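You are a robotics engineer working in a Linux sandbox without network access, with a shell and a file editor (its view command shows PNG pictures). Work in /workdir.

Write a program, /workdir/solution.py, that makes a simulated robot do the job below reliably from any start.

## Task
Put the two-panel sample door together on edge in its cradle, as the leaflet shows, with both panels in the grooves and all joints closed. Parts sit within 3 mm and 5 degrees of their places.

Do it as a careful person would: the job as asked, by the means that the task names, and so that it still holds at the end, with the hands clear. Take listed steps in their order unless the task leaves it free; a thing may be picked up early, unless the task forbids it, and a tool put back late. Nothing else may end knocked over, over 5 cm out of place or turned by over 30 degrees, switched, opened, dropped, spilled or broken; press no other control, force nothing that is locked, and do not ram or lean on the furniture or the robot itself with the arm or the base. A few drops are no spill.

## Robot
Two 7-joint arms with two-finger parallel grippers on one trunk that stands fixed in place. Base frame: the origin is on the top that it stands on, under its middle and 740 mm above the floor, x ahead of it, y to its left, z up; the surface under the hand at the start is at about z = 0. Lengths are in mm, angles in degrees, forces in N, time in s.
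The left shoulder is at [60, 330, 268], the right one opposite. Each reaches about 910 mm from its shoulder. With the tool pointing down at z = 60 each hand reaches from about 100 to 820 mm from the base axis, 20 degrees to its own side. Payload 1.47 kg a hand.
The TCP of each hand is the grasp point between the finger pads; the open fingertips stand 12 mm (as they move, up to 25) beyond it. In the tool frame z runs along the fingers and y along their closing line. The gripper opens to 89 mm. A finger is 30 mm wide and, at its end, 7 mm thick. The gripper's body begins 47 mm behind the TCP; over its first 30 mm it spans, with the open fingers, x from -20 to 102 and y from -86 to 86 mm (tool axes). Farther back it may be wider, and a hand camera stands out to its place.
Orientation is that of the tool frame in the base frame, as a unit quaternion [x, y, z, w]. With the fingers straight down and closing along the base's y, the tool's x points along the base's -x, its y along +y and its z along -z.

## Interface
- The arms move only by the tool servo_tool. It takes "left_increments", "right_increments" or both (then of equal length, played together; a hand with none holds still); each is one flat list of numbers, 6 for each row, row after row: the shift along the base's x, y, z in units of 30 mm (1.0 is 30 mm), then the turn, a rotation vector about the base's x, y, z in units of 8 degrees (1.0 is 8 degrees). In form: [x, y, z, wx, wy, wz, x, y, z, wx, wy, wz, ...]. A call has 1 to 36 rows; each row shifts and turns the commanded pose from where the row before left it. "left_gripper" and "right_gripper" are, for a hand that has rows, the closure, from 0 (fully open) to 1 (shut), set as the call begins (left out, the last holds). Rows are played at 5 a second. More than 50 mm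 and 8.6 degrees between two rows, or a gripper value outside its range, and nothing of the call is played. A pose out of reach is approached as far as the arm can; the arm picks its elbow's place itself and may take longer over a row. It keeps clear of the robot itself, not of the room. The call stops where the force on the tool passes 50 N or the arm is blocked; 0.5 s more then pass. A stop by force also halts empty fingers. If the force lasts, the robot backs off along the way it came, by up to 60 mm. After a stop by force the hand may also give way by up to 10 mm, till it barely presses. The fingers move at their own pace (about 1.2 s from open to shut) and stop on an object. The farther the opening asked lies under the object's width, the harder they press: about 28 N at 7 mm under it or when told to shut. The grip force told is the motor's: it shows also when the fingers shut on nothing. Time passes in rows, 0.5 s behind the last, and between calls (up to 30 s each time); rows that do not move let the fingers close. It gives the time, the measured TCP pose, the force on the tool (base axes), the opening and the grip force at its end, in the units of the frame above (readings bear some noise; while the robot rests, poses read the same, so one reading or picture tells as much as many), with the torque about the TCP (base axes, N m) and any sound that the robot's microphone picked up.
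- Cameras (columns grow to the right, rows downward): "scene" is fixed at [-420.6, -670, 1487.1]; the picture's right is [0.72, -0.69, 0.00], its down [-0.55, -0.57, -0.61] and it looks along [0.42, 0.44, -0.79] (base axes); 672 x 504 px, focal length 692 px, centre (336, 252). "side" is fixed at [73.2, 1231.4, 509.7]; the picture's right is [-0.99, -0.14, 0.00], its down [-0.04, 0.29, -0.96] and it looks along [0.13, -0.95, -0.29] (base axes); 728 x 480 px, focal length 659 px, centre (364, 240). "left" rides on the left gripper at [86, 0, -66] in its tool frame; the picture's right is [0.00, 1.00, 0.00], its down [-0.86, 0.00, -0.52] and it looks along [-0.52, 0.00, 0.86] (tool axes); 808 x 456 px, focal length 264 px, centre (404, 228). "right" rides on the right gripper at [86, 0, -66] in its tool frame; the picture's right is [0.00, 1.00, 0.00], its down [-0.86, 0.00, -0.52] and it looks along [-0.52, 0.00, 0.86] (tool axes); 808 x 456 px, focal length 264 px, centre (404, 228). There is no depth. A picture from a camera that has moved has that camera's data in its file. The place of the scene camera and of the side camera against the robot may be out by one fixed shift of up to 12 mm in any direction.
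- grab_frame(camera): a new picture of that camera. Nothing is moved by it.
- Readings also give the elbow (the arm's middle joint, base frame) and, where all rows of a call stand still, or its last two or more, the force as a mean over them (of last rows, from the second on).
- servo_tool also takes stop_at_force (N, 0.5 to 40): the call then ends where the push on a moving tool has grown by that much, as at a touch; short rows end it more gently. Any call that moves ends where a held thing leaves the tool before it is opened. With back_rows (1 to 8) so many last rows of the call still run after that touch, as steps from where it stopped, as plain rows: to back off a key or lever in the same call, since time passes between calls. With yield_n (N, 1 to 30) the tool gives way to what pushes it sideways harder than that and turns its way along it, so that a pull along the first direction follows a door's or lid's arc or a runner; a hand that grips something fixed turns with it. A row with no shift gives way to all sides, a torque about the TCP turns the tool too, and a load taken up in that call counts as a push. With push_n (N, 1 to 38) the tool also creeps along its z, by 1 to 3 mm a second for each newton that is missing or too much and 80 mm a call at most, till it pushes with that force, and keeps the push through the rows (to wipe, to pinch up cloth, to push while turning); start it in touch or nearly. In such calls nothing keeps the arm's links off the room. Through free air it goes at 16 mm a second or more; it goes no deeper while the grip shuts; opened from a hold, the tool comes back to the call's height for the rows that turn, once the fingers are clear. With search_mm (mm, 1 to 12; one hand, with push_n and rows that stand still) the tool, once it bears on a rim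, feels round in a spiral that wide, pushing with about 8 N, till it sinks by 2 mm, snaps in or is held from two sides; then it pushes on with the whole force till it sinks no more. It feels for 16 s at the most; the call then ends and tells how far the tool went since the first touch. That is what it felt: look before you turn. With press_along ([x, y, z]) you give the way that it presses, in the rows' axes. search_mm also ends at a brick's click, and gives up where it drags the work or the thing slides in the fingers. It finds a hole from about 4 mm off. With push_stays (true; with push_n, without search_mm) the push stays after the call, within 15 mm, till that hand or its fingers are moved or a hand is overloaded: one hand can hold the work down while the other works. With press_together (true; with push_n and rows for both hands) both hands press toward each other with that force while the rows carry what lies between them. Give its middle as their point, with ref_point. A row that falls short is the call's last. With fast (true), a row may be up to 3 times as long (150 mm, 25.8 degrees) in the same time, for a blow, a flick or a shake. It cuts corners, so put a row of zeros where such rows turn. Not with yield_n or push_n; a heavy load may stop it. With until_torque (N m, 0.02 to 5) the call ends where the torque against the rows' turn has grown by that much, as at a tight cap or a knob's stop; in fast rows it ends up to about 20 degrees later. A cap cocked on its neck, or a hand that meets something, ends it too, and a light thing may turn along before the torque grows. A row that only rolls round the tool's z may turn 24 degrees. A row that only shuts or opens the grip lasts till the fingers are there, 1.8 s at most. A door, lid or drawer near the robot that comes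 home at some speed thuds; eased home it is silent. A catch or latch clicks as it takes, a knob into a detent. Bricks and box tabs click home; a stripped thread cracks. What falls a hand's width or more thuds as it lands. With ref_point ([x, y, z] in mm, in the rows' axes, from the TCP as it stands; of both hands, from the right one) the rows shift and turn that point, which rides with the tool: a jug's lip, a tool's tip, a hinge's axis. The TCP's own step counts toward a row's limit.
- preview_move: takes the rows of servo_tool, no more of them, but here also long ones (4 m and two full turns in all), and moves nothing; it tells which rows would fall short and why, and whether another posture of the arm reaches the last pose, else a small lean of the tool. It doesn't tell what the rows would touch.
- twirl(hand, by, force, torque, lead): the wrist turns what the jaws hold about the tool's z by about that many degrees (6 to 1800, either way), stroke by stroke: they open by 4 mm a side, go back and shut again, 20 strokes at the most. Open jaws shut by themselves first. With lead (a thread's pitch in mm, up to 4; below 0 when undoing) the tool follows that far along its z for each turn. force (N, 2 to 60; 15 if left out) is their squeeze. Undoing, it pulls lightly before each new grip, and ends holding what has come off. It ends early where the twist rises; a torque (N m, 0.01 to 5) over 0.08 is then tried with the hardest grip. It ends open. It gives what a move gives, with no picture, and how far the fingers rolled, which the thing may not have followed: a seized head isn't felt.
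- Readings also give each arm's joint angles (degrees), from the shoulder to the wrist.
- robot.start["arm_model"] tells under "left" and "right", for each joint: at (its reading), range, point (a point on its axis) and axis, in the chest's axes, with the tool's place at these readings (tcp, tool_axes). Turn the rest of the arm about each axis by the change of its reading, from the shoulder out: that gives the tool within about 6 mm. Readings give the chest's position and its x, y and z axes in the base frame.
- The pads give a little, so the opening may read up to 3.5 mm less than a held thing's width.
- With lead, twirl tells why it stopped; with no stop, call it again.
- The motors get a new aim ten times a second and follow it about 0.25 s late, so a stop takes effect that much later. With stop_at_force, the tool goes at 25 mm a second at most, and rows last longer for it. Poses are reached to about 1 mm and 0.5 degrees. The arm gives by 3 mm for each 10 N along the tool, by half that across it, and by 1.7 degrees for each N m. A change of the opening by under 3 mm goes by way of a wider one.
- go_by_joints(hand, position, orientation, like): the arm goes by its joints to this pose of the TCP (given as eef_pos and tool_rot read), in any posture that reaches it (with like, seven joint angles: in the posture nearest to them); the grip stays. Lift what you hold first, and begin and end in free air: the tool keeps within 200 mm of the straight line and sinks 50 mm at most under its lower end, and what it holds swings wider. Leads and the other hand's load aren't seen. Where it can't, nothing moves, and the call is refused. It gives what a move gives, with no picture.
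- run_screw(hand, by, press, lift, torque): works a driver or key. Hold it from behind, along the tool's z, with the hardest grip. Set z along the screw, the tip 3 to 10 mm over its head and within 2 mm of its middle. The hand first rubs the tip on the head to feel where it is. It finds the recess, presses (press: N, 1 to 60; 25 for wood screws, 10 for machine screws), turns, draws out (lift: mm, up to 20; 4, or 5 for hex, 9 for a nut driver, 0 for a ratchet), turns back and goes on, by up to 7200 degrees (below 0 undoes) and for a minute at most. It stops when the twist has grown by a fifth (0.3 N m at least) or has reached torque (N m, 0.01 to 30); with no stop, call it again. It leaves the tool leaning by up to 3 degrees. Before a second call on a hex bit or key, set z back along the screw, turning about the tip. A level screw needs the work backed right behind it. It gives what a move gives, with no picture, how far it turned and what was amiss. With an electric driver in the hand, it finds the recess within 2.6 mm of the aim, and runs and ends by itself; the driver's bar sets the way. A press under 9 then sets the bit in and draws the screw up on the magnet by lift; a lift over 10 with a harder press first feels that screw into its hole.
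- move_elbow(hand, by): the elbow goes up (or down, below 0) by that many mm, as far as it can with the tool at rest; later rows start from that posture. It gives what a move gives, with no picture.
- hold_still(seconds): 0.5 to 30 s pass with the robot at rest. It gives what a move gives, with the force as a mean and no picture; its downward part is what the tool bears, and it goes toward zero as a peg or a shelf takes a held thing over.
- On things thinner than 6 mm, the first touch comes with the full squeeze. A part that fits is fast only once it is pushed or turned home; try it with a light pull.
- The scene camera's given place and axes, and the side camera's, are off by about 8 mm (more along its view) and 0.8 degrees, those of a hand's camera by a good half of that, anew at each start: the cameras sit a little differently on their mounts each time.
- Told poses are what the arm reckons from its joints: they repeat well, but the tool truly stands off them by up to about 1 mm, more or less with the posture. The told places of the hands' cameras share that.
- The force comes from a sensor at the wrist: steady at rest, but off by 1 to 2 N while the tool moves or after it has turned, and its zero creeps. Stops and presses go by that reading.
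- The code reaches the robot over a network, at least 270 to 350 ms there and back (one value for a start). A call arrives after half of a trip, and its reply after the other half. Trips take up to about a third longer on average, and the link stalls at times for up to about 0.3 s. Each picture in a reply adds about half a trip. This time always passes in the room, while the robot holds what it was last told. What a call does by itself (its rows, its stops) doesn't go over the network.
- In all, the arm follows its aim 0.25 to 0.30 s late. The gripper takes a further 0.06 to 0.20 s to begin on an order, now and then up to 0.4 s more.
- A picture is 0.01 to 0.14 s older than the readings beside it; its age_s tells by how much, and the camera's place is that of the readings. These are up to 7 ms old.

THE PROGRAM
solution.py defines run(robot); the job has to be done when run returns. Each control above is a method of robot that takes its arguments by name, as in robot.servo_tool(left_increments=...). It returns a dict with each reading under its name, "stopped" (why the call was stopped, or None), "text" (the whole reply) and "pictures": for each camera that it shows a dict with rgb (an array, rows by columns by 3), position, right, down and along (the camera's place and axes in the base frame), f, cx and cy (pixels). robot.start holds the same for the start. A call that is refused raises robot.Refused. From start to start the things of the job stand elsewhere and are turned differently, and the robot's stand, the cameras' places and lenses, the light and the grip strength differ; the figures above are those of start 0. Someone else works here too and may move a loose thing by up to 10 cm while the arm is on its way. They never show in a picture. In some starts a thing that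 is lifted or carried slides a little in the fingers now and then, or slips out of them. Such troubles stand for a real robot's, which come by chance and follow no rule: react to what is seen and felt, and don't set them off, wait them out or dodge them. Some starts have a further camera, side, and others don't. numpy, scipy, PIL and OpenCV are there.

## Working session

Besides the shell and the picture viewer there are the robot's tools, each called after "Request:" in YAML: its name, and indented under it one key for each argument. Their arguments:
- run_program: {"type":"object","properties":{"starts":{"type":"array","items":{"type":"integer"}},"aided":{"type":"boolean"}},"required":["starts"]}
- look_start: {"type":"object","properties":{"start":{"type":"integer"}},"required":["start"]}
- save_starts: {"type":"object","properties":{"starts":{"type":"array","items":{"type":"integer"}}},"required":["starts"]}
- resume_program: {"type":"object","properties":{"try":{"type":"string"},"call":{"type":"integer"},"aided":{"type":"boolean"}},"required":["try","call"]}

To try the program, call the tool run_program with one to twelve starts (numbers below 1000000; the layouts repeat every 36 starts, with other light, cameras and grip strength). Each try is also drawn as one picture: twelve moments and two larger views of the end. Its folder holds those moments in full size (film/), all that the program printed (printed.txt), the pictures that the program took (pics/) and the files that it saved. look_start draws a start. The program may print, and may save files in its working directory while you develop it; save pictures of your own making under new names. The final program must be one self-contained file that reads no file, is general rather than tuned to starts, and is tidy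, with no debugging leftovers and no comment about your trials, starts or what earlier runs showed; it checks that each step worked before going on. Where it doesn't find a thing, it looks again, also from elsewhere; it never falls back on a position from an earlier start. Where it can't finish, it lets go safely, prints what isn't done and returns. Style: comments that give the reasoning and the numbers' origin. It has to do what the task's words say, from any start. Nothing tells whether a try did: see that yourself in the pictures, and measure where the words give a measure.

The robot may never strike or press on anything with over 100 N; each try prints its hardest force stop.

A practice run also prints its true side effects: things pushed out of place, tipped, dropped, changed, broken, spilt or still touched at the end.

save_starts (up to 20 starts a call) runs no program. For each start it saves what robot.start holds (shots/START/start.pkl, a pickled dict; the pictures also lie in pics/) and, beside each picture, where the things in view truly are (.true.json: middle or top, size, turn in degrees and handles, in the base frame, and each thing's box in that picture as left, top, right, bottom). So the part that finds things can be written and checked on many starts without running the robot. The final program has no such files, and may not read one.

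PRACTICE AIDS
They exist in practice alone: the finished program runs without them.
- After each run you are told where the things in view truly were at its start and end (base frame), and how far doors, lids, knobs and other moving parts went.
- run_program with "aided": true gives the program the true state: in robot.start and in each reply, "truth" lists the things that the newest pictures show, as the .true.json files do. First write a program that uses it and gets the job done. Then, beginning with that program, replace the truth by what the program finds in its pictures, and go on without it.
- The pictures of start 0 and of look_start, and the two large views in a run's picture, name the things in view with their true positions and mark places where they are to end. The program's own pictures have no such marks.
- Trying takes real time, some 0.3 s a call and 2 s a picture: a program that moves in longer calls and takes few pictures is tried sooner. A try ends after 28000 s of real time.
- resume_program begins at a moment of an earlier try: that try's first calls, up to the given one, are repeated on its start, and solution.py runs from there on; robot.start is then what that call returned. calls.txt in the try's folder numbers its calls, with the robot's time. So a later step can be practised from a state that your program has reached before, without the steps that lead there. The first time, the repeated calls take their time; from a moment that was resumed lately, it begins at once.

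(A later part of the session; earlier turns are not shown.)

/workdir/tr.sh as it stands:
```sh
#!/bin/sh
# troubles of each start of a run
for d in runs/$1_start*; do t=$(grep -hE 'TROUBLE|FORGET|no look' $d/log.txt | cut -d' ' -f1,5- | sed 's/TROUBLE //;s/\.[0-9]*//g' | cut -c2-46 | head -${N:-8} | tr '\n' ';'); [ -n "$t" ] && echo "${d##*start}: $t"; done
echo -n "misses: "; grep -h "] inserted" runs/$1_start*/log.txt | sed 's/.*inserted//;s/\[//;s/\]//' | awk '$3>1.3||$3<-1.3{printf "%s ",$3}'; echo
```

Request:
run_program:
  starts: [156,157,158,159,160,161,162,163,164,165,166,167]

```text
start 156: the program ran to its end; ended at 922 s after 451 calls; force stops 0; side effects: none; picture: runs/040_start156/film.png
truly, at the start (base frame, mm): grooved door stile middle [112.0, 717.0, 23.0], turned -133.0 degrees; grooved door stile middle [230.0, 231.0, 23.0], turned -75.0 degrees; door end rail middle [575.0, 695.0, 10.0], turned -55.0 degrees; twin-grooved door rail middle [179.0, 495.0, 10.0], turned -47.0 degrees; door end rail middle [461.0, 612.0, 10.0], turned -116.0 degrees; small primed panel middle [320.0, 150.0, 78.0], turned -90.0 degrees; small primed panel middle [389.0, 150.0, 78.0], turned -90.0 degrees; leaflet middle [526.0, 338.0, 133.0], turned -90.0 degrees; drilled jig plate middle [324.0, -275.0, 16.0], turned -90.0 degrees
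truly, at the end (base frame, mm): grooved door stile middle [325.0, 470.0, 35.0], turned -90.0 degrees; grooved door stile middle [325.0, 470.0, 210.0], turned 90.0 degrees; door end rail middle [325.0, 618.0, 122.0], turned -90.0 degrees; twin-grooved door rail middle [325.0, 470.0, 122.0], turned 90.0 degrees; door end rail middle [325.0, 322.0, 122.0], turned 90.0 degrees; small primed panel middle [325.0, 397.0, 121.0], turned 90.0 degrees; small primed panel middle [325.0, 544.0, 121.0], turned 90.0 degrees
The door is together.

start 157: the program ran to its end; ended at 896 s after 435 calls; force stops 0; side effects: none; picture: runs/040_start157/film.png
truly, at the start (base frame, mm): grooved door stile middle [243.0, 311.0, 23.0], turned -96.0 degrees; grooved door stile middle [191.0, -104.0, 23.0], turned -90.0 degrees; door end rail middle [107.0, 133.0, 10.0], turned 18.0 degrees; twin-grooved door rail middle [431.0, 193.0, 10.0], turned -159.0 degrees; door end rail middle [568.0, 282.0, 10.0], turned -22.0 degrees; small primed panel middle [321.0, -250.0, 78.0], turned -90.0 degrees; small primed panel middle [390.0, -250.0, 78.0], turned -90.0 degrees; leaflet middle [556.0, -221.0, 133.0], turned -103.0 degrees
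truly, at the end (base frame, mm): grooved door stile middle [325.0, 70.0, 35.0], turned 90.0 degrees; grooved door stile middle [325.0, 70.0, 210.0], turned 90.0 degrees; door end rail middle [325.0, -78.0, 122.0], turned 90.0 degrees; twin-grooved door rail middle [325.0, 70.0, 122.0], turned 89.0 degrees; door end rail middle [325.0, 217.0, 122.0], turned -90.0 degrees; small primed panel middle [324.0, -4.0, 121.0], turned -90.0 degrees; small primed panel middle [325.0, 144.0, 121.0], turned -90.0 degrees; thick washer middle [240.0, -695.0, 24.0], turned -90.0 degrees; thick washer middle [240.0, -745.0, 24.0], turned -90.0 degrees
The door is together.

start 158: the program ran to its end; ended at 1123 s after 551 calls; force stops 0; side effects: none; picture: runs/040_start158/film.png
truly, at the start (base frame, mm): grooved door stile middle [194.0, 59.0, 23.0], turned 99.0 degrees; grooved door stile middle [182.0, -341.0, 23.0], turned -77.0 degrees; door end rail middle [335.0, 282.0, 10.0], turned 86.0 degrees; twin-grooved door rail middle [552.0, 93.0, 10.0], turned 169.0 degrees; door end rail middle [266.0, 11.0, 16.0], turned -5.0 degrees; small primed panel middle [321.0, -450.0, 78.0], turned -90.0 degrees; small primed panel middle [390.0, -450.0, 78.0], turned -90.0 degrees; leaflet middle [574.0, -477.0, 133.0], turned -84.0 degrees
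truly, at the end (base frame, mm): grooved door stile middle [325.0, -129.0, 35.0], turned 90.0 degrees; grooved door stile middle [325.0, -130.0, 210.0], turned -90.0 degrees; door end rail middle [325.0, -277.0, 122.0], turned 91.0 degrees; twin-grooved door rail middle [325.0, -130.0, 122.0], turned 90.0 degrees; door end rail middle [325.0, 18.0, 122.0], turned -90.0 degrees; small primed panel middle [325.0, -204.0, 121.0], turned 90.0 degrees; small primed panel middle [325.0, -57.0, 121.0], turned 90.0 degrees
The door is together.

start 159: the program ran to its end; ended at 920 s after 465 calls; force stops 0; side effects: none; picture: runs/040_start159/film.png
truly, at the start (base frame, mm): grooved door stile middle [243.0, 764.0, 23.0], turned -179.0 degrees; grooved door stile middle [221.0, 219.0, 23.0], turned -89.0 degrees; door end rail middle [483.0, 510.0, 10.0], turned -106.0 degrees; twin-grooved door rail middle [70.0, 538.0, 10.0], turned -171.0 degrees; door end rail middle [524.0, 699.0, 10.0], turned -17.0 degrees; small primed panel middle [320.0, 50.0, 78.0], turned -90.0 degrees; small primed panel middle [390.0, 50.0, 78.0], turned -90.0 degrees; leaflet middle [546.0, 132.0, 133.0], turned -98.0 degrees
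truly, at the end (base frame, mm): grooved door stile middle [325.0, 370.0, 35.0], turned -90.0 degrees; grooved door stile middle [325.0, 369.0, 210.0], turned -90.0 degrees; door end rail middle [325.0, 222.0, 122.0], turned 90.0 degrees; twin-grooved door rail middle [325.0, 370.0, 122.0], turned -89.0 degrees; door end rail middle [325.0, 517.0, 122.0], turned -90.0 degrees; small primed panel middle [325.0, 295.0, 121.0], turned -90.0 degrees; small primed panel middle [325.0, 444.0, 121.0], turned -90.0 degrees
The door is together.

start 160: the program ran to its end; ended at 916 s after 443 calls; force stops 0; side effects: none; picture: runs/040_start160/film.png
truly, at the start (base frame, mm): grooved door stile middle [564.0, 314.0, 23.0], turned 141.0 degrees; grooved door stile middle [164.0, -203.0, 23.0], turned -79.0 degrees; door end rail middle [493.0, 103.0, 10.0], turned 68.0 degrees; twin-grooved door rail middle [180.0, 104.0, 10.0], turned -151.0 degrees; door end rail middle [485.0, -25.0, 10.0], turned -9.0 degrees; small primed panel middle [321.0, -350.0, 78.0], turned -90.0 degrees; small primed panel middle [390.0, -350.0, 78.0], turned -90.0 degrees; leaflet middle [577.0, -381.0, 133.0], turned -79.0 degrees
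truly, at the end (base frame, mm): grooved door stile middle [325.0, -29.0, 35.0], turned -90.0 degrees; grooved door stile middle [325.0, -30.0, 210.0], turned -90.0 degrees; door end rail middle [325.0, -177.0, 122.0], turned 90.0 degrees; twin-grooved door rail middle [325.0, -30.0, 122.0], turned 91.0 degrees; door end rail middle [325.0, 118.0, 122.0], turned -90.0 degrees; small primed panel middle [325.0, 44.0, 121.0], turned -90.0 degrees; small primed panel middle [326.0, -104.0, 121.0], turned -90.0 degrees
The door is together.

start 161: the program ran to its end; ended at 875 s after 447 calls; force stops 0; side effects: none; picture: runs/040_start161/film.png
truly, at the start (base frame, mm): grooved door stile middle [121.0, 36.0, 23.0], turned -94.0 degrees; grooved door stile middle [197.0, -205.0, 23.0], turned -88.0 degrees; door end rail middle [361.0, -18.0, 10.0], turned -2.0 degrees; twin-grooved door rail middle [532.0, 219.0, 23.0], turned -114.0 degrees; door end rail middle [509.0, 284.0, 10.0], turned 91.0 degrees; small primed panel middle [271.0, -350.0, 78.0], turned -90.0 degrees; small primed panel middle [340.0, -350.0, 78.0], turned -90.0 degrees; leaflet middle [503.0, -353.0, 133.0], turned -102.0 degrees
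truly, at the end (base frame, mm): grooved door stile middle [275.0, -30.0, 35.0], turned -90.0 degrees; grooved door stile middle [275.0, -30.0, 210.0], turned -90.0 degrees; door end rail middle [275.0, -178.0, 122.0], turned 91.0 degrees; twin-grooved door rail middle [275.0, -30.0, 122.0], turned 90.0 degrees; door end rail middle [275.0, 117.0, 122.0], turned -90.0 degrees; small primed panel middle [274.0, -104.0, 121.0], turned -90.0 degrees; small primed panel middle [274.0, 44.0, 121.0], turned -90.0 degrees
The door is together.

start 162: the program ran to its end; ended at 885 s after 441 calls; force stops 0; side effects: none; picture: runs/040_start162/film.png
truly, at the start (base frame, mm): grooved door stile middle [209.0, 227.0, 23.0], turned -70.0 degrees; grooved door stile middle [208.0, -203.0, 23.0], turned -98.0 degrees; door end rail middle [144.0, 87.0, 10.0], turned 6.0 degrees; twin-grooved door rail middle [411.0, 120.0, 10.0], turned 22.0 degrees; door end rail middle [571.0, 68.0, 10.0], turned -106.0 degrees; small primed panel middle [321.0, -300.0, 78.0], turned -90.0 degrees; small primed panel middle [390.0, -300.0, 78.0], turned -90.0 degrees; leaflet middle [581.0, -288.0, 133.0], turned -88.0 degrees
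truly, at the end (base frame, mm): grooved door stile middle [325.0, 19.0, 35.0], turned 90.0 degrees; grooved door stile middle [325.0, 19.0, 210.0], turned -90.0 degrees; door end rail middle [325.0, 167.0, 122.0], turned -90.0 degrees; twin-grooved door rail middle [325.0, 19.0, 122.0], turned -90.0 degrees; door end rail middle [325.0, -128.0, 122.0], turned 91.0 degrees; small primed panel middle [324.0, -54.0, 121.0], turned -90.0 degrees; small primed panel middle [325.0, 93.0, 121.0], turned -90.0 degrees; thick washer middle [240.0, -745.0, 24.0], turned -90.0 degrees
The door is together.

start 163: the program ran to its end; ended at 973 s after 483 calls; force stops 0; side effects: none; picture: runs/040_start163/film.png
truly, at the start (base frame, mm): grooved door stile middle [203.0, 325.0, 23.0], turned -109.0 degrees; grooved door stile middle [219.0, -80.0, 23.0], turned -90.0 degrees; door end rail middle [429.0, 224.0, 10.0], turned -12.0 degrees; twin-grooved door rail middle [537.0, 238.0, 10.0], turned -113.0 degrees; door end rail middle [417.0, 43.0, 10.0], turned -30.0 degrees; small primed panel middle [320.0, -250.0, 78.0], turned -90.0 degrees; small primed panel middle [390.0, -250.0, 78.0], turned -90.0 degrees; leaflet middle [606.0, -200.0, 133.0], turned -91.0 degrees
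truly, at the end (base frame, mm): grooved door stile middle [325.0, 70.0, 35.0], turned 90.0 degrees; grooved door stile middle [325.0, 70.0, 210.0], turned -90.0 degrees; door end rail middle [325.0, 217.0, 122.0], turned -91.0 degrees; twin-grooved door rail middle [325.0, 70.0, 122.0], turned 90.0 degrees; door end rail middle [325.0, -78.0, 122.0], turned 90.0 degrees; small primed panel middle [325.0, -3.0, 121.0], turned -90.0 degrees; small primed panel middle [325.0, 144.0, 121.0], turned 90.0 degrees; thick washer middle [240.0, -695.0, 24.0], turned -90.0 degrees; thick washer middle [240.0, -745.0, 24.0], turned -90.0 degrees
The door is together.

start 164: the program ran to its end; ended at 887 s after 420 calls; force stops 0; side effects: none; picture: runs/040_start164/film.png
truly, at the start (base frame, mm): grooved door stile middle [190.0, 542.0, 23.0], turned -132.0 degrees; grooved door stile middle [151.0, 132.0, 23.0], turned -97.0 degrees; door end rail middle [472.0, 328.0, 10.0], turned -85.0 degrees; twin-grooved door rail middle [229.0, 277.0, 10.0], turned -4.0 degrees; door end rail middle [536.0, 554.0, 10.0], turned -7.0 degrees; small primed panel middle [320.0, -50.0, 78.0], turned -90.0 degrees; small primed panel middle [390.0, -50.0, 78.0], turned -90.0 degrees; leaflet middle [588.0, 49.0, 133.0], turned -99.0 degrees
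truly, at the end (base frame, mm): grooved door stile middle [325.0, 270.0, 35.0], turned 90.0 degrees; grooved door stile middle [325.0, 270.0, 210.0], turned -90.0 degrees; door end rail middle [325.0, 123.0, 122.0], turned 90.0 degrees; twin-grooved door rail middle [325.0, 270.0, 122.0], turned 91.0 degrees; door end rail middle [325.0, 418.0, 122.0], turned -90.0 degrees; small primed panel middle [325.0, 345.0, 121.0], turned -90.0 degrees; small primed panel middle [326.0, 196.0, 121.0], turned -90.0 degrees; thick washer middle [240.0, -545.0, 24.0], turned -90.0 degrees; thick washer middle [240.0, -495.0, 24.0], turned -90.0 degrees
The door is together.

start 165: the program ran to its end; ended at 1169 s after 585 calls; force stops 0; side effects: none; picture: runs/040_start165/film.png
truly, at the start (base frame, mm): grooved door stile middle [154.0, 583.0, 23.0], turned -76.0 degrees; grooved door stile middle [195.0, 164.0, 23.0], turned -110.0 degrees; door end rail middle [325.0, 421.0, 51.0], turned -90.0 degrees; twin-grooved door rail middle [482.0, 400.0, 10.0], turned -15.0 degrees; door end rail middle [386.0, 562.0, 36.0], turned 165.0 degrees; small primed panel middle [320.0, -50.0, 78.0], turned -90.0 degrees; small primed panel middle [390.0, -50.0, 78.0], turned -90.0 degrees; leaflet middle [560.0, -17.0, 133.0], turned -100.0 degrees
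truly, at the end (base frame, mm): grooved door stile middle [325.0, 270.0, 35.0], turned 90.0 degrees; grooved door stile middle [326.0, 270.0, 210.0], turned -90.0 degrees; door end rail middle [325.0, 418.0, 122.0], turned -90.0 degrees; twin-grooved door rail middle [326.0, 270.0, 122.0], turned 90.0 degrees; door end rail middle [325.0, 123.0, 122.0], turned 89.0 degrees; small primed panel middle [326.0, 196.0, 121.0], turned -90.0 degrees; small primed panel middle [326.0, 345.0, 121.0], turned -90.0 degrees; thick washer middle [240.0, -545.0, 24.0], turned -90.0 degrees; thick washer middle [240.0, -495.0, 24.0], turned -90.0 degrees
The door is together.

start 166: the program ran to its end; ended at 883 s after 450 calls; force stops 0; side effects: none; picture: runs/040_start166/film.png
truly, at the start (base frame, mm): grooved door stile middle [177.0, 100.0, 23.0], turned -99.0 degrees; grooved door stile middle [248.0, -148.0, 23.0], turned -89.0 degrees; door end rail middle [350.0, 173.0, 32.0], turned 46.0 degrees; twin-grooved door rail middle [345.0, 403.0, 10.0], turned -58.0 degrees; door end rail middle [421.0, 165.0, 10.0], turned -134.0 degrees; small primed panel middle [321.0, -350.0, 78.0], turned -90.0 degrees; small primed panel middle [390.0, -350.0, 78.0], turned -90.0 degrees; leaflet middle [528.0, -329.0, 133.0], turned -87.0 degrees
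truly, at the end (base frame, mm): grooved door stile middle [325.0, -30.0, 35.0], turned 90.0 degrees; grooved door stile middle [324.0, -30.0, 210.0], turned 90.0 degrees; door end rail middle [325.0, -178.0, 122.0], turned 90.0 degrees; twin-grooved door rail middle [325.0, -30.0, 122.0], turned -90.0 degrees; door end rail middle [325.0, 117.0, 122.0], turned -90.0 degrees; small primed panel middle [324.0, -104.0, 121.0], turned -90.0 degrees; small primed panel middle [324.0, 43.0, 121.0], turned -90.0 degrees
The door is together.

start 167: the program ran to its end; ended at 939 s after 456 calls; force stops 0; side effects: none; picture: runs/040_start167/film.png
truly, at the start (base frame, mm): grooved door stile middle [104.0, 4.0, 23.0], turned -99.0 degrees; grooved door stile middle [186.0, -146.0, 23.0], turned -91.0 degrees; door end rail middle [408.0, 23.0, 10.0], turned -16.0 degrees; twin-grooved door rail middle [604.0, 223.0, 10.0], turned -93.0 degrees; door end rail middle [498.0, 175.0, 10.0], turned 83.0 degrees; small primed panel middle [321.0, -350.0, 78.0], turned -90.0 degrees; small primed panel middle [390.0, -350.0, 78.0], turned -90.0 degrees; leaflet middle [601.0, -233.0, 133.0], turned -92.0 degrees
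truly, at the end (base frame, mm): grooved door stile middle [325.0, -29.0, 35.0], turned -90.0 degrees; grooved door stile middle [325.0, -30.0, 210.0], turned -90.0 degrees; door end rail middle [325.0, 118.0, 122.0], turned -90.0 degrees; twin-grooved door rail middle [325.0, -30.0, 122.0], turned -90.0 degrees; door end rail middle [325.0, -177.0, 122.0], turned 90.0 degrees; small primed panel middle [324.0, -104.0, 121.0], turned -90.0 degrees; small primed panel middle [325.0, 44.0, 121.0], turned 90.0 degrees
The door is together.
```

```bash
cd /workdir && ls && wc -l src/* && ./tr.sh 040 | head -60 && cat build.py
```

```text
base.py
build.py
data.py
dr.sh
drops.py
e.py
ed.py
expl.py
keep
kin.py
lg.sh
lib.py
meas
mkresume.py
mock.py
mont.py
pics
runs
shots
solution.py
src
start0
t1.py
t10.py
t11.py
t12.py
t13.py
t14.py
t15.py
t16.py
t17.py
t18.py
t19.py
t2.py
t20.py
t21.py
t22.py
t23.py
t24.py
t25.py
t26.py
t27.py
t28.py
t29.py
t3.py
t30.py
t4.py
t5.py
t6.py
t7.py
t8.py
t9.py
tr.sh
v
x.py
x_inject.py
x_lay.py
x_state.py
x_survey.py
x_util.py
   290 src/1_geometry.py
   556 src/2_vision.py
   327 src/3_arm.py
   207 src/4_robot.py
   295 src/5_bench.py
   160 src/6_grasp.py
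   262 src/7_fallen.py
   419 src/8_job.py
    53 src/9_dev.py
  2569 total
156: c48 no look at [325 469 0] [-0 0 0];
157: c87 FORGET rail [568 281 9];c87 a part is no longer where it was;
158: c262 FORGET endrail [470 -99 16];
159: c89 something nearby has moved;c106 FORGET endrail [525 698 8];
163: c187 something nearby has moved;
165: c255 a part has slipped out of the fingers;c256 FORGET endrail [271 700 82];c506 the held part doesn't show where it shou;
167: c105 a part has slipped out of the fingers;c106 FORGET stile [294 86 214];
misses: -1.42 41.12 41.61 40.76 20.18 8.77 -1.36 
import sys,glob,re
final='final' in sys.argv
extra=[a for a in sys.argv[1:] if a.endswith('.py')]
parts=[open(f).read().rstrip('\n') for f in sorted(glob.glob('/workdir/src/*.py')) if not (final and f.endswith('dev.py'))]
text='\n\n\n'.join(parts)+'\n'
if final: text=''.join(l for l in text.splitlines(True) if not l.rstrip().endswith('# DEV'))
else: open('/workdir/lib.py','w').write(text)
for e in extra: text+='\n\n'+open(e).read()
if 'lib' not in sys.argv: open('/workdir/solution.py','w').write(text)
compile(text,'solution.py','exec')
```

```bash
cd /workdir && cat src/1_geometry.py src/9_dev.py
```

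```text
"""Put the two-panel sample door together in its cradle."""
import contextlib
import itertools
from collections import namedtuple
from functools import cache, cached_property, partial
from operator import itemgetter

import cv2
import numpy as np
from scipy.optimize import least_squares
from scipy.sparse.csgraph import dijkstra
from scipy.spatial import ConvexHull
from scipy.spatial.transform import Rotation


# ----------------------------------------------------------------------------------------------
# Geometry. Lengths are in mm and angles in degrees; a pose is a 4 x 4 matrix.
# ----------------------------------------------------------------------------------------------

EX, EY, EZ = np.eye(3)
FAR = 2000      # beyond all that matters
first = itemgetter(0)


def turn(axis, degrees):
    """Rotation matrix about a unit axis; a stack of them for an array of angles."""
    k = np.array([[0, -axis[2], axis[1]], [axis[2], 0, -axis[0]], [-axis[1], axis[0], 0]])
    angle = np.radians(np.asarray(degrees, float))[..., None, None]
    return np.eye(3) + np.sin(angle) * k + (1 - np.cos(angle)) * (k @ k)


def pose(place=(0, 0, 0), axes=np.eye(3)):
    place, axes = np.asarray(place, float), np.asarray(axes, float)
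    result = np.zeros(np.broadcast_shapes(place.shape[:-1], axes.shape[:-2]) + (4, 4))
    result[..., :3, :3], result[..., :3, 3], result[..., 3, 3] = axes, place, 1
    return result


def inverse(frame):
    return np.linalg.inv(frame)


def carry(frame, points):
    """Points (n, 3) given in a frame, or in each of a stack of frames, in the outer frame."""
    return points @ np.swapaxes(frame[..., :3, :3], -1, -2) + frame[..., None, :3, 3]


def shifted(frame, by):
    return pose(by) @ frame


def nudge(six):
    """The pose for a shift and a rotation vector."""
    six = np.asarray(six, float)
    return pose(six[..., :3], Rotation.from_rotvec(six[..., 3:], degrees=True).as_matrix())


def difference(start, end):
    """Shift and rotation vector, in the outer frame's axes, that lead from one pose to another."""
    spin = Rotation.from_matrix(end[:3, :3] @ start[:3, :3].T).as_rotvec(degrees=True)
    return np.r_[end[:3, 3] - start[:3, 3], spin]


def between(start, end, share):
    """The pose at that share of the straight way from one pose to another."""
    step = nudge(share * difference(start, end))
    return pose(start[:3, 3] + step[..., :3, 3], step[..., :3, :3] @ start[:3, :3])


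def straight_way(start, end, count):
    return between(start, end, np.linspace(0, 1, count)[:, None])


def length(vectors):
    return np.sqrt((np.asarray(vectors) ** 2).sum(-1))


def unit(vectors):
    return vectors / (length(vectors)[..., None] + 1e-12)


def apart(start, end):
    """Distance and angle between two poses."""
    six = difference(start, end)
    return length(six[:3]), length(six[3:])


def wrap(degrees):
    return (degrees + 180) % 360 - 180


def both(half):
    return -half, half


def grid(xs, ys, zs):
    """All combinations of the coordinates: for three pairs, the corners of a box."""
    return np.array(list(itertools.product(xs, ys, zs)), float)


def bearing(azimuth, elevation):
    return turn(EZ, azimuth) @ turn(EY, -elevation) @ EX


class Shape:
    """A union of convex solids, each given by its corners, with points strung along its edges.

    boxes: corner sets whose bounds stand for the shape in collision checks. Each is kept as a
    frame, a low corner and a high one.
    half_turns: the axes about which a half turn leaves the shape as it was.
    """

    def __init__(self, solids, boxes=None, half_turns=(), spacing=4):
        self.corners = np.concatenate(solids)
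        self.low, self.high = self.corners.min(0), self.corners.max(0)
        self.bounds = np.c_[np.r_[np.eye(3), -np.eye(3)], np.r_[-self.high, self.low]]
        self.boxes = [(pose(), box.min(0), box.max(0)) for box in boxes or solids]
        self.twins = [pose()] + [pose(axes=turn(axis, 180)) for axis in half_turns]
        self.faces = [np.unique(ConvexHull(s).equations.round(5), axis=0) for s in solids]
        self.edges = []
        for solid, faces in zip(solids, self.faces):
            lies_on = np.abs(solid @ faces[:, :3].T + faces[:, 3]) < 0.02
            for i, j in itertools.combinations(range(len(solid)), 2):
                if (lies_on[i] & lies_on[j]).sum() >= 2 and length(solid[j] - solid[i]) > 5:
                    self.edges.append(solid[[i, j]])
        samples = [self._sample_edge(*edge, spacing) for edge in self.edges]
        self.points, self.tangents, self.outward = map(np.concatenate, zip(*samples))
        self.probes = np.r_[self.points, self.points[self.holds(self.points / 2)] / 2]

    def _sample_edge(self, a, b, spacing):
        """Points of a solid's edge at which the whole shape has an edge too.

        A small ring round the point tells: on a flat face half of it lies in the air.
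        """
        count, tangent = max(1, round(length(b - a) / spacing)), unit(b - a)
        points = a + np.outer((np.arange(count) + 0.5) / count, b - a)
        ring = turn(tangent, np.arange(0, 360, 5)) @ unit(np.cross(tangent, (0.3, 0.5, 0.8)))
        in_air = ~self.holds(points[:, None] + 0.1 * ring)
        keep = in_air.any(1) & (np.abs(in_air.sum(1) - 36) > 2)
        return points[keep], np.tile(tangent, (keep.sum(), 1)), unit(in_air @ ring)[keep]

    @cached_property
    def ridges(self):
        """The long outer edges, once for each direction that a half turn doesn't repeat."""
        hull, kept = np.unique(ConvexHull(self.corners).equations.round(5), axis=0), []
        for edge in self.edges + [edge[::-1] for edge in self.edges]:
            outer = (np.abs(edge @ hull[:, :3].T + hull[:, 3]) < 0.02).all(0).sum() >= 2
            repeats = any(length(carry(twin, edge) - old).max() < 5
                          for twin in self.twins for old in kept)
            if outer and length(edge[1] - edge[0]) > 100 and not repeats:
                kept.append(edge)
        return kept

    @cached_property
    def sketch(self):
        """For quick tries: 70 of the edge points, their tangents, and a table of which of them
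        show from each of 9 x 9 x 9 directions."""
        index = np.linspace(0, len(self.points) - 1, 70).astype(int)
        lifted = (self.points + 0.2 * self.outward)[index]
        eyes = 5000 * unit(grid(*[range(-4, 5)] * 3))
        shows = np.array([~self.hides(eye, lifted) for eye in eyes])
        return self.points[index], self.tangents[index], shows

    def holds(self, points, margin=1e-3):
        return np.any([(points @ f[:, :3].T + f[:, 3] < margin).all(-1) for f in self.faces], 0)

    def hides(self, eye, points):
        """Which lines of sight from the eye to the points pass through the shape."""
        def cuts(faces, ends):
            rate = faces[:, :3] @ (ends - eye).T + 1e-12
            share = -(faces[:, :3] @ eye + faces[:, 3])[:, None] / rate
            enters = np.where(rate < 0, share, 0).max(0, initial=0)
            return enters < np.where(rate > 0, share, 1).min(0, initial=1)

        hidden = cuts(self.bounds, points)
        if hidden.any():
            hidden[hidden] = np.any([cuts(faces, points[hidden]) for faces in self.faces], 0)
        return hidden


# ----------------------------------------------------------------------------------------------
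# The kit. All sizes were measured in close pictures of it, to about 0.2 mm. In each part's own
# frame x runs through the door's thickness, y along the stiles and z along the rails.
# ----------------------------------------------------------------------------------------------

HALF_THICK, HALF_WIDE = 9.5, 22.5       # stiles and rails are cut from 19 x 45 stock
HALF_GROOVE, GROOVE_DEPTH = 3.65, 8.0
STILE_END, RAIL_PITCH = 170.0, 147.5    # from the stile's middle to its end and outer mortises
SHOULDER, TENON_TIP = 65.0, 86.0        # from the rail's middle
HALF_PANEL = np.array([3.0, 58.0, 72.0])
CRADLE_FLOOR, CHEEK_TOP = 12.0, 36.0


def make_cradle():
    """A board with two pairs of cheeks and two end stops, each with a 3 x 6 lead-in."""
    solids = [grid(both(37.5), both(195), (0, CRADLE_FLOOR))]
    cheek = np.r_[grid([9.9], (85, 145), (CRADLE_FLOOR, 30)), grid([12.9], (85, 145), [CHEEK_TOP]),
                  grid([30], (85, 145), (CRADLE_FLOOR, CHEEK_TOP))]
    stop = np.r_[grid(both(22), [170.5], (CRADLE_FLOOR, 28)), grid(both(22), [173.5], [34]),
                 grid(both(22), [190], (CRADLE_FLOOR, 34))]
    for end in both(1):
        solids += [cheek * (-1, end, 1), cheek * (1, end, 1), stop * (1, end, 1)]
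    return Shape(solids, half_turns=[EZ], spacing=6)


def make_slotted_block():
    cuts = (-90, -63.7), (-56.3, -3.7), (3.7, 56.3), (63.7, 90)
    solids = [grid(both(90), side, (0, 26)) for side in ((-35, -15), (15, 35))]
    solids += [grid(xs, both(15), (0, 26)) for xs in cuts]
    return Shape(solids, [np.concatenate(solids)], [EZ], spacing=6)


def make_rack():
    solids = [grid(xs, both(70), (6, 26)) for xs in ((-58, -35.8), both(28.2), (35.8, 58))]
    solids.append(grid(both(58), both(70), (0, 6)))
    return Shape(solids, half_turns=[EZ], spacing=6)


def make_stile():
    """The groove opens toward +z; it holds three mortises, 30 long and 24 deep."""
    last, groove, wide = RAIL_PITCH + 15, both(HALF_GROOVE), both(HALF_WIDE)
    solids = [grid(groove, both(last), (-HALF_WIDE, HALF_WIDE - 24))]
    for side in both(1):
        solids += [grid((HALF_GROOVE, HALF_THICK), both(STILE_END), wide) * (side, 1, 1),
                   grid(groove, (last, STILE_END), wide) * (1, side, 1),
                   grid(groove, (15, last - 30), (HALF_WIDE - 24, HALF_WIDE - GROOVE_DEPTH))
                   * (1, side, 1)]
    return Shape(solids, [np.concatenate(solids)], [EZ])


def make_rail(grooved_sides, half_turns):
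    """grooved_sides: the signs of y at which the rail's edge has a groove."""
    long = both(SHOULDER)
    core = [side * (HALF_WIDE - GROOVE_DEPTH * (side in grooved_sides)) for side in both(1)]
    face = grid((HALF_GROOVE, HALF_THICK), both(HALF_WIDE), long)
    body = [face, face * (-1, 1, 1), grid(both(HALF_GROOVE), core, long)]
    tenon = np.r_[grid(both(3.3), both(14.6), (SHOULDER, TENON_TIP - 4)),
                  grid(both(1.6), both(12.5), [TENON_TIP])]
    tenons = [tenon, tenon * (1, 1, -1)]
    return Shape(body + tenons, [np.concatenate(body)] + tenons, half_turns, spacing=3)


def make_panel():
    """A board whose edges are eased from 6 to 3.6 over their last 2."""
    thick, wide, tall = HALF_PANEL
    solid = np.r_[grid(both(thick), both(wide - 2), both(tall - 2)),
                  grid(both(1.8), both(wide), both(tall))]
    return Shape([solid], half_turns=[EX, EY, EZ], spacing=3)


def make_leaflet():
    """An A3 board that leans back by 30 degrees from the front edge of a thin plate, with a
    prop behind it."""
    leaning, board = pose(4 * EZ, turn(EY, 30)), grid((0, 0.5), both(210), (0, 300))
    plate, prop = grid((0, 195), both(212), (-6, 5)), grid((110, 195), both(190), (0, 170))
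    leaflet = Shape([carry(leaning, board)], [plate, prop], spacing=10)
    leaflet.boxes.append((leaning, np.array([0, -212, 0]), np.array([20, 212, 303])))
    return leaflet


CRADLE, BLOCK, RACK, LEAFLET = make_cradle(), make_slotted_block(), make_rack(), make_leaflet()
RACK_SLOTS = [pose((x, 0, 6 + HALF_PANEL[2])) for x in both(32)]
STILE, PANEL = make_stile(), make_panel()
RAIL = make_rail((), [EX, EY, EZ])      # any rail, as long as its grooves haven't been seen
END_RAIL, TWIN_RAIL = make_rail((1,), [EY]), make_rail((-1, 1), [EX, EY, EZ])
RAILS = RAIL, END_RAIL, TWIN_RAIL
FIXTURES = CRADLE, BLOCK, RACK, LEAFLET


class Body:
    """A thing on the table and the pose at which it was last seen."""

    def __init__(self, shape, where):
        self.shape, self.pose = shape, where
        self.share = 0                  # of its edges, that showed when it was found
        self.grooves = np.zeros(2)      # evidence of one in each narrow side, the low one first

    @property
    def place(self):
        return self.pose[:3, 3]

    def points(self):
        return carry(self.pose, self.shape.points)

    def face_groove(self):
        """Give the frame a half turn if the single groove has shown on the other side."""
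        if self.grooves[0] > self.grooves[1]:
            lengthwise = np.eye(3)[self.shape.high.argmax()]
            self.pose = self.pose @ pose(axes=turn(lengthwise, 180))
            self.grooves = self.grooves[::-1]
import pickle, time, os
np.set_printoptions(precision=2, suppress=True, linewidth=200)
_T0 = time.time()
_LOG = {"file": None}


def log(*a):
    text = " ".join("%.2f" % x if isinstance(x, (float, np.floating)) else str(x) for x in a)
    if os.environ.get("OFFLINE"):
        print(text)
        return
    with open("log.txt", "a") as f:
        f.write("[c%d p%d t%d u%d] %s\n" % (_LOG.get("call", 0), _LOG.get("pic", -1), _LOG.get("t", 0), time.process_time(), " ".join(text.split())))


def record(*a):
    if os.environ.get("OFFLINE"):
        return
    def slim(x):
        if isinstance(x, dict):
            return {k: v for k, v in x.items() if k not in ("rgb", "pictures", "text")}
        return x
    with open("record.pkl", "ab") as f:
        pickle.dump([slim(x) for x in a], f)


VERBOSE = False
NAMES = {CRADLE: "cradle", BLOCK: "block", RACK: "rack", LEAFLET: "leaflet", STILE: "stile", PANEL: "panel", RAIL: "rail", END_RAIL: "endrail", TWIN_RAIL: "twin"}
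GROOVE_LOG = []
_SEEN = {}


class Spy:
    def __init__(self, robot):
        self.robot, self.start, self.Refused, self.count = robot, robot.start, robot.Refused, 0
        record("start", robot.start, {h: {k: v for k, v in robot.start["pictures"][h].items() if k != "rgb"} for h in ("left", "right")})

    def __getattr__(self, name):
        def call(**arguments):
            reply = getattr(self.robot, name)(**arguments)
            self.count += 1
            _LOG["call"], _LOG["t"] = self.count, reply.get("t", _LOG.get("t", 0))
            if name == "grab_frame":
                _LOG["pic"] = _LOG.get("pic", -1) + 1
                record("truth", _LOG["pic"], reply.get("truth"))
            return reply
        return call


def watch(bench, control):
    extra = {k: v for k, v in bench.state.items() if "sound" in k or "hear" in k}
    if extra or bench.state["stopped"]:
        log("    text", extra, bench.state["text"][:260].replace("\n", " "))
```

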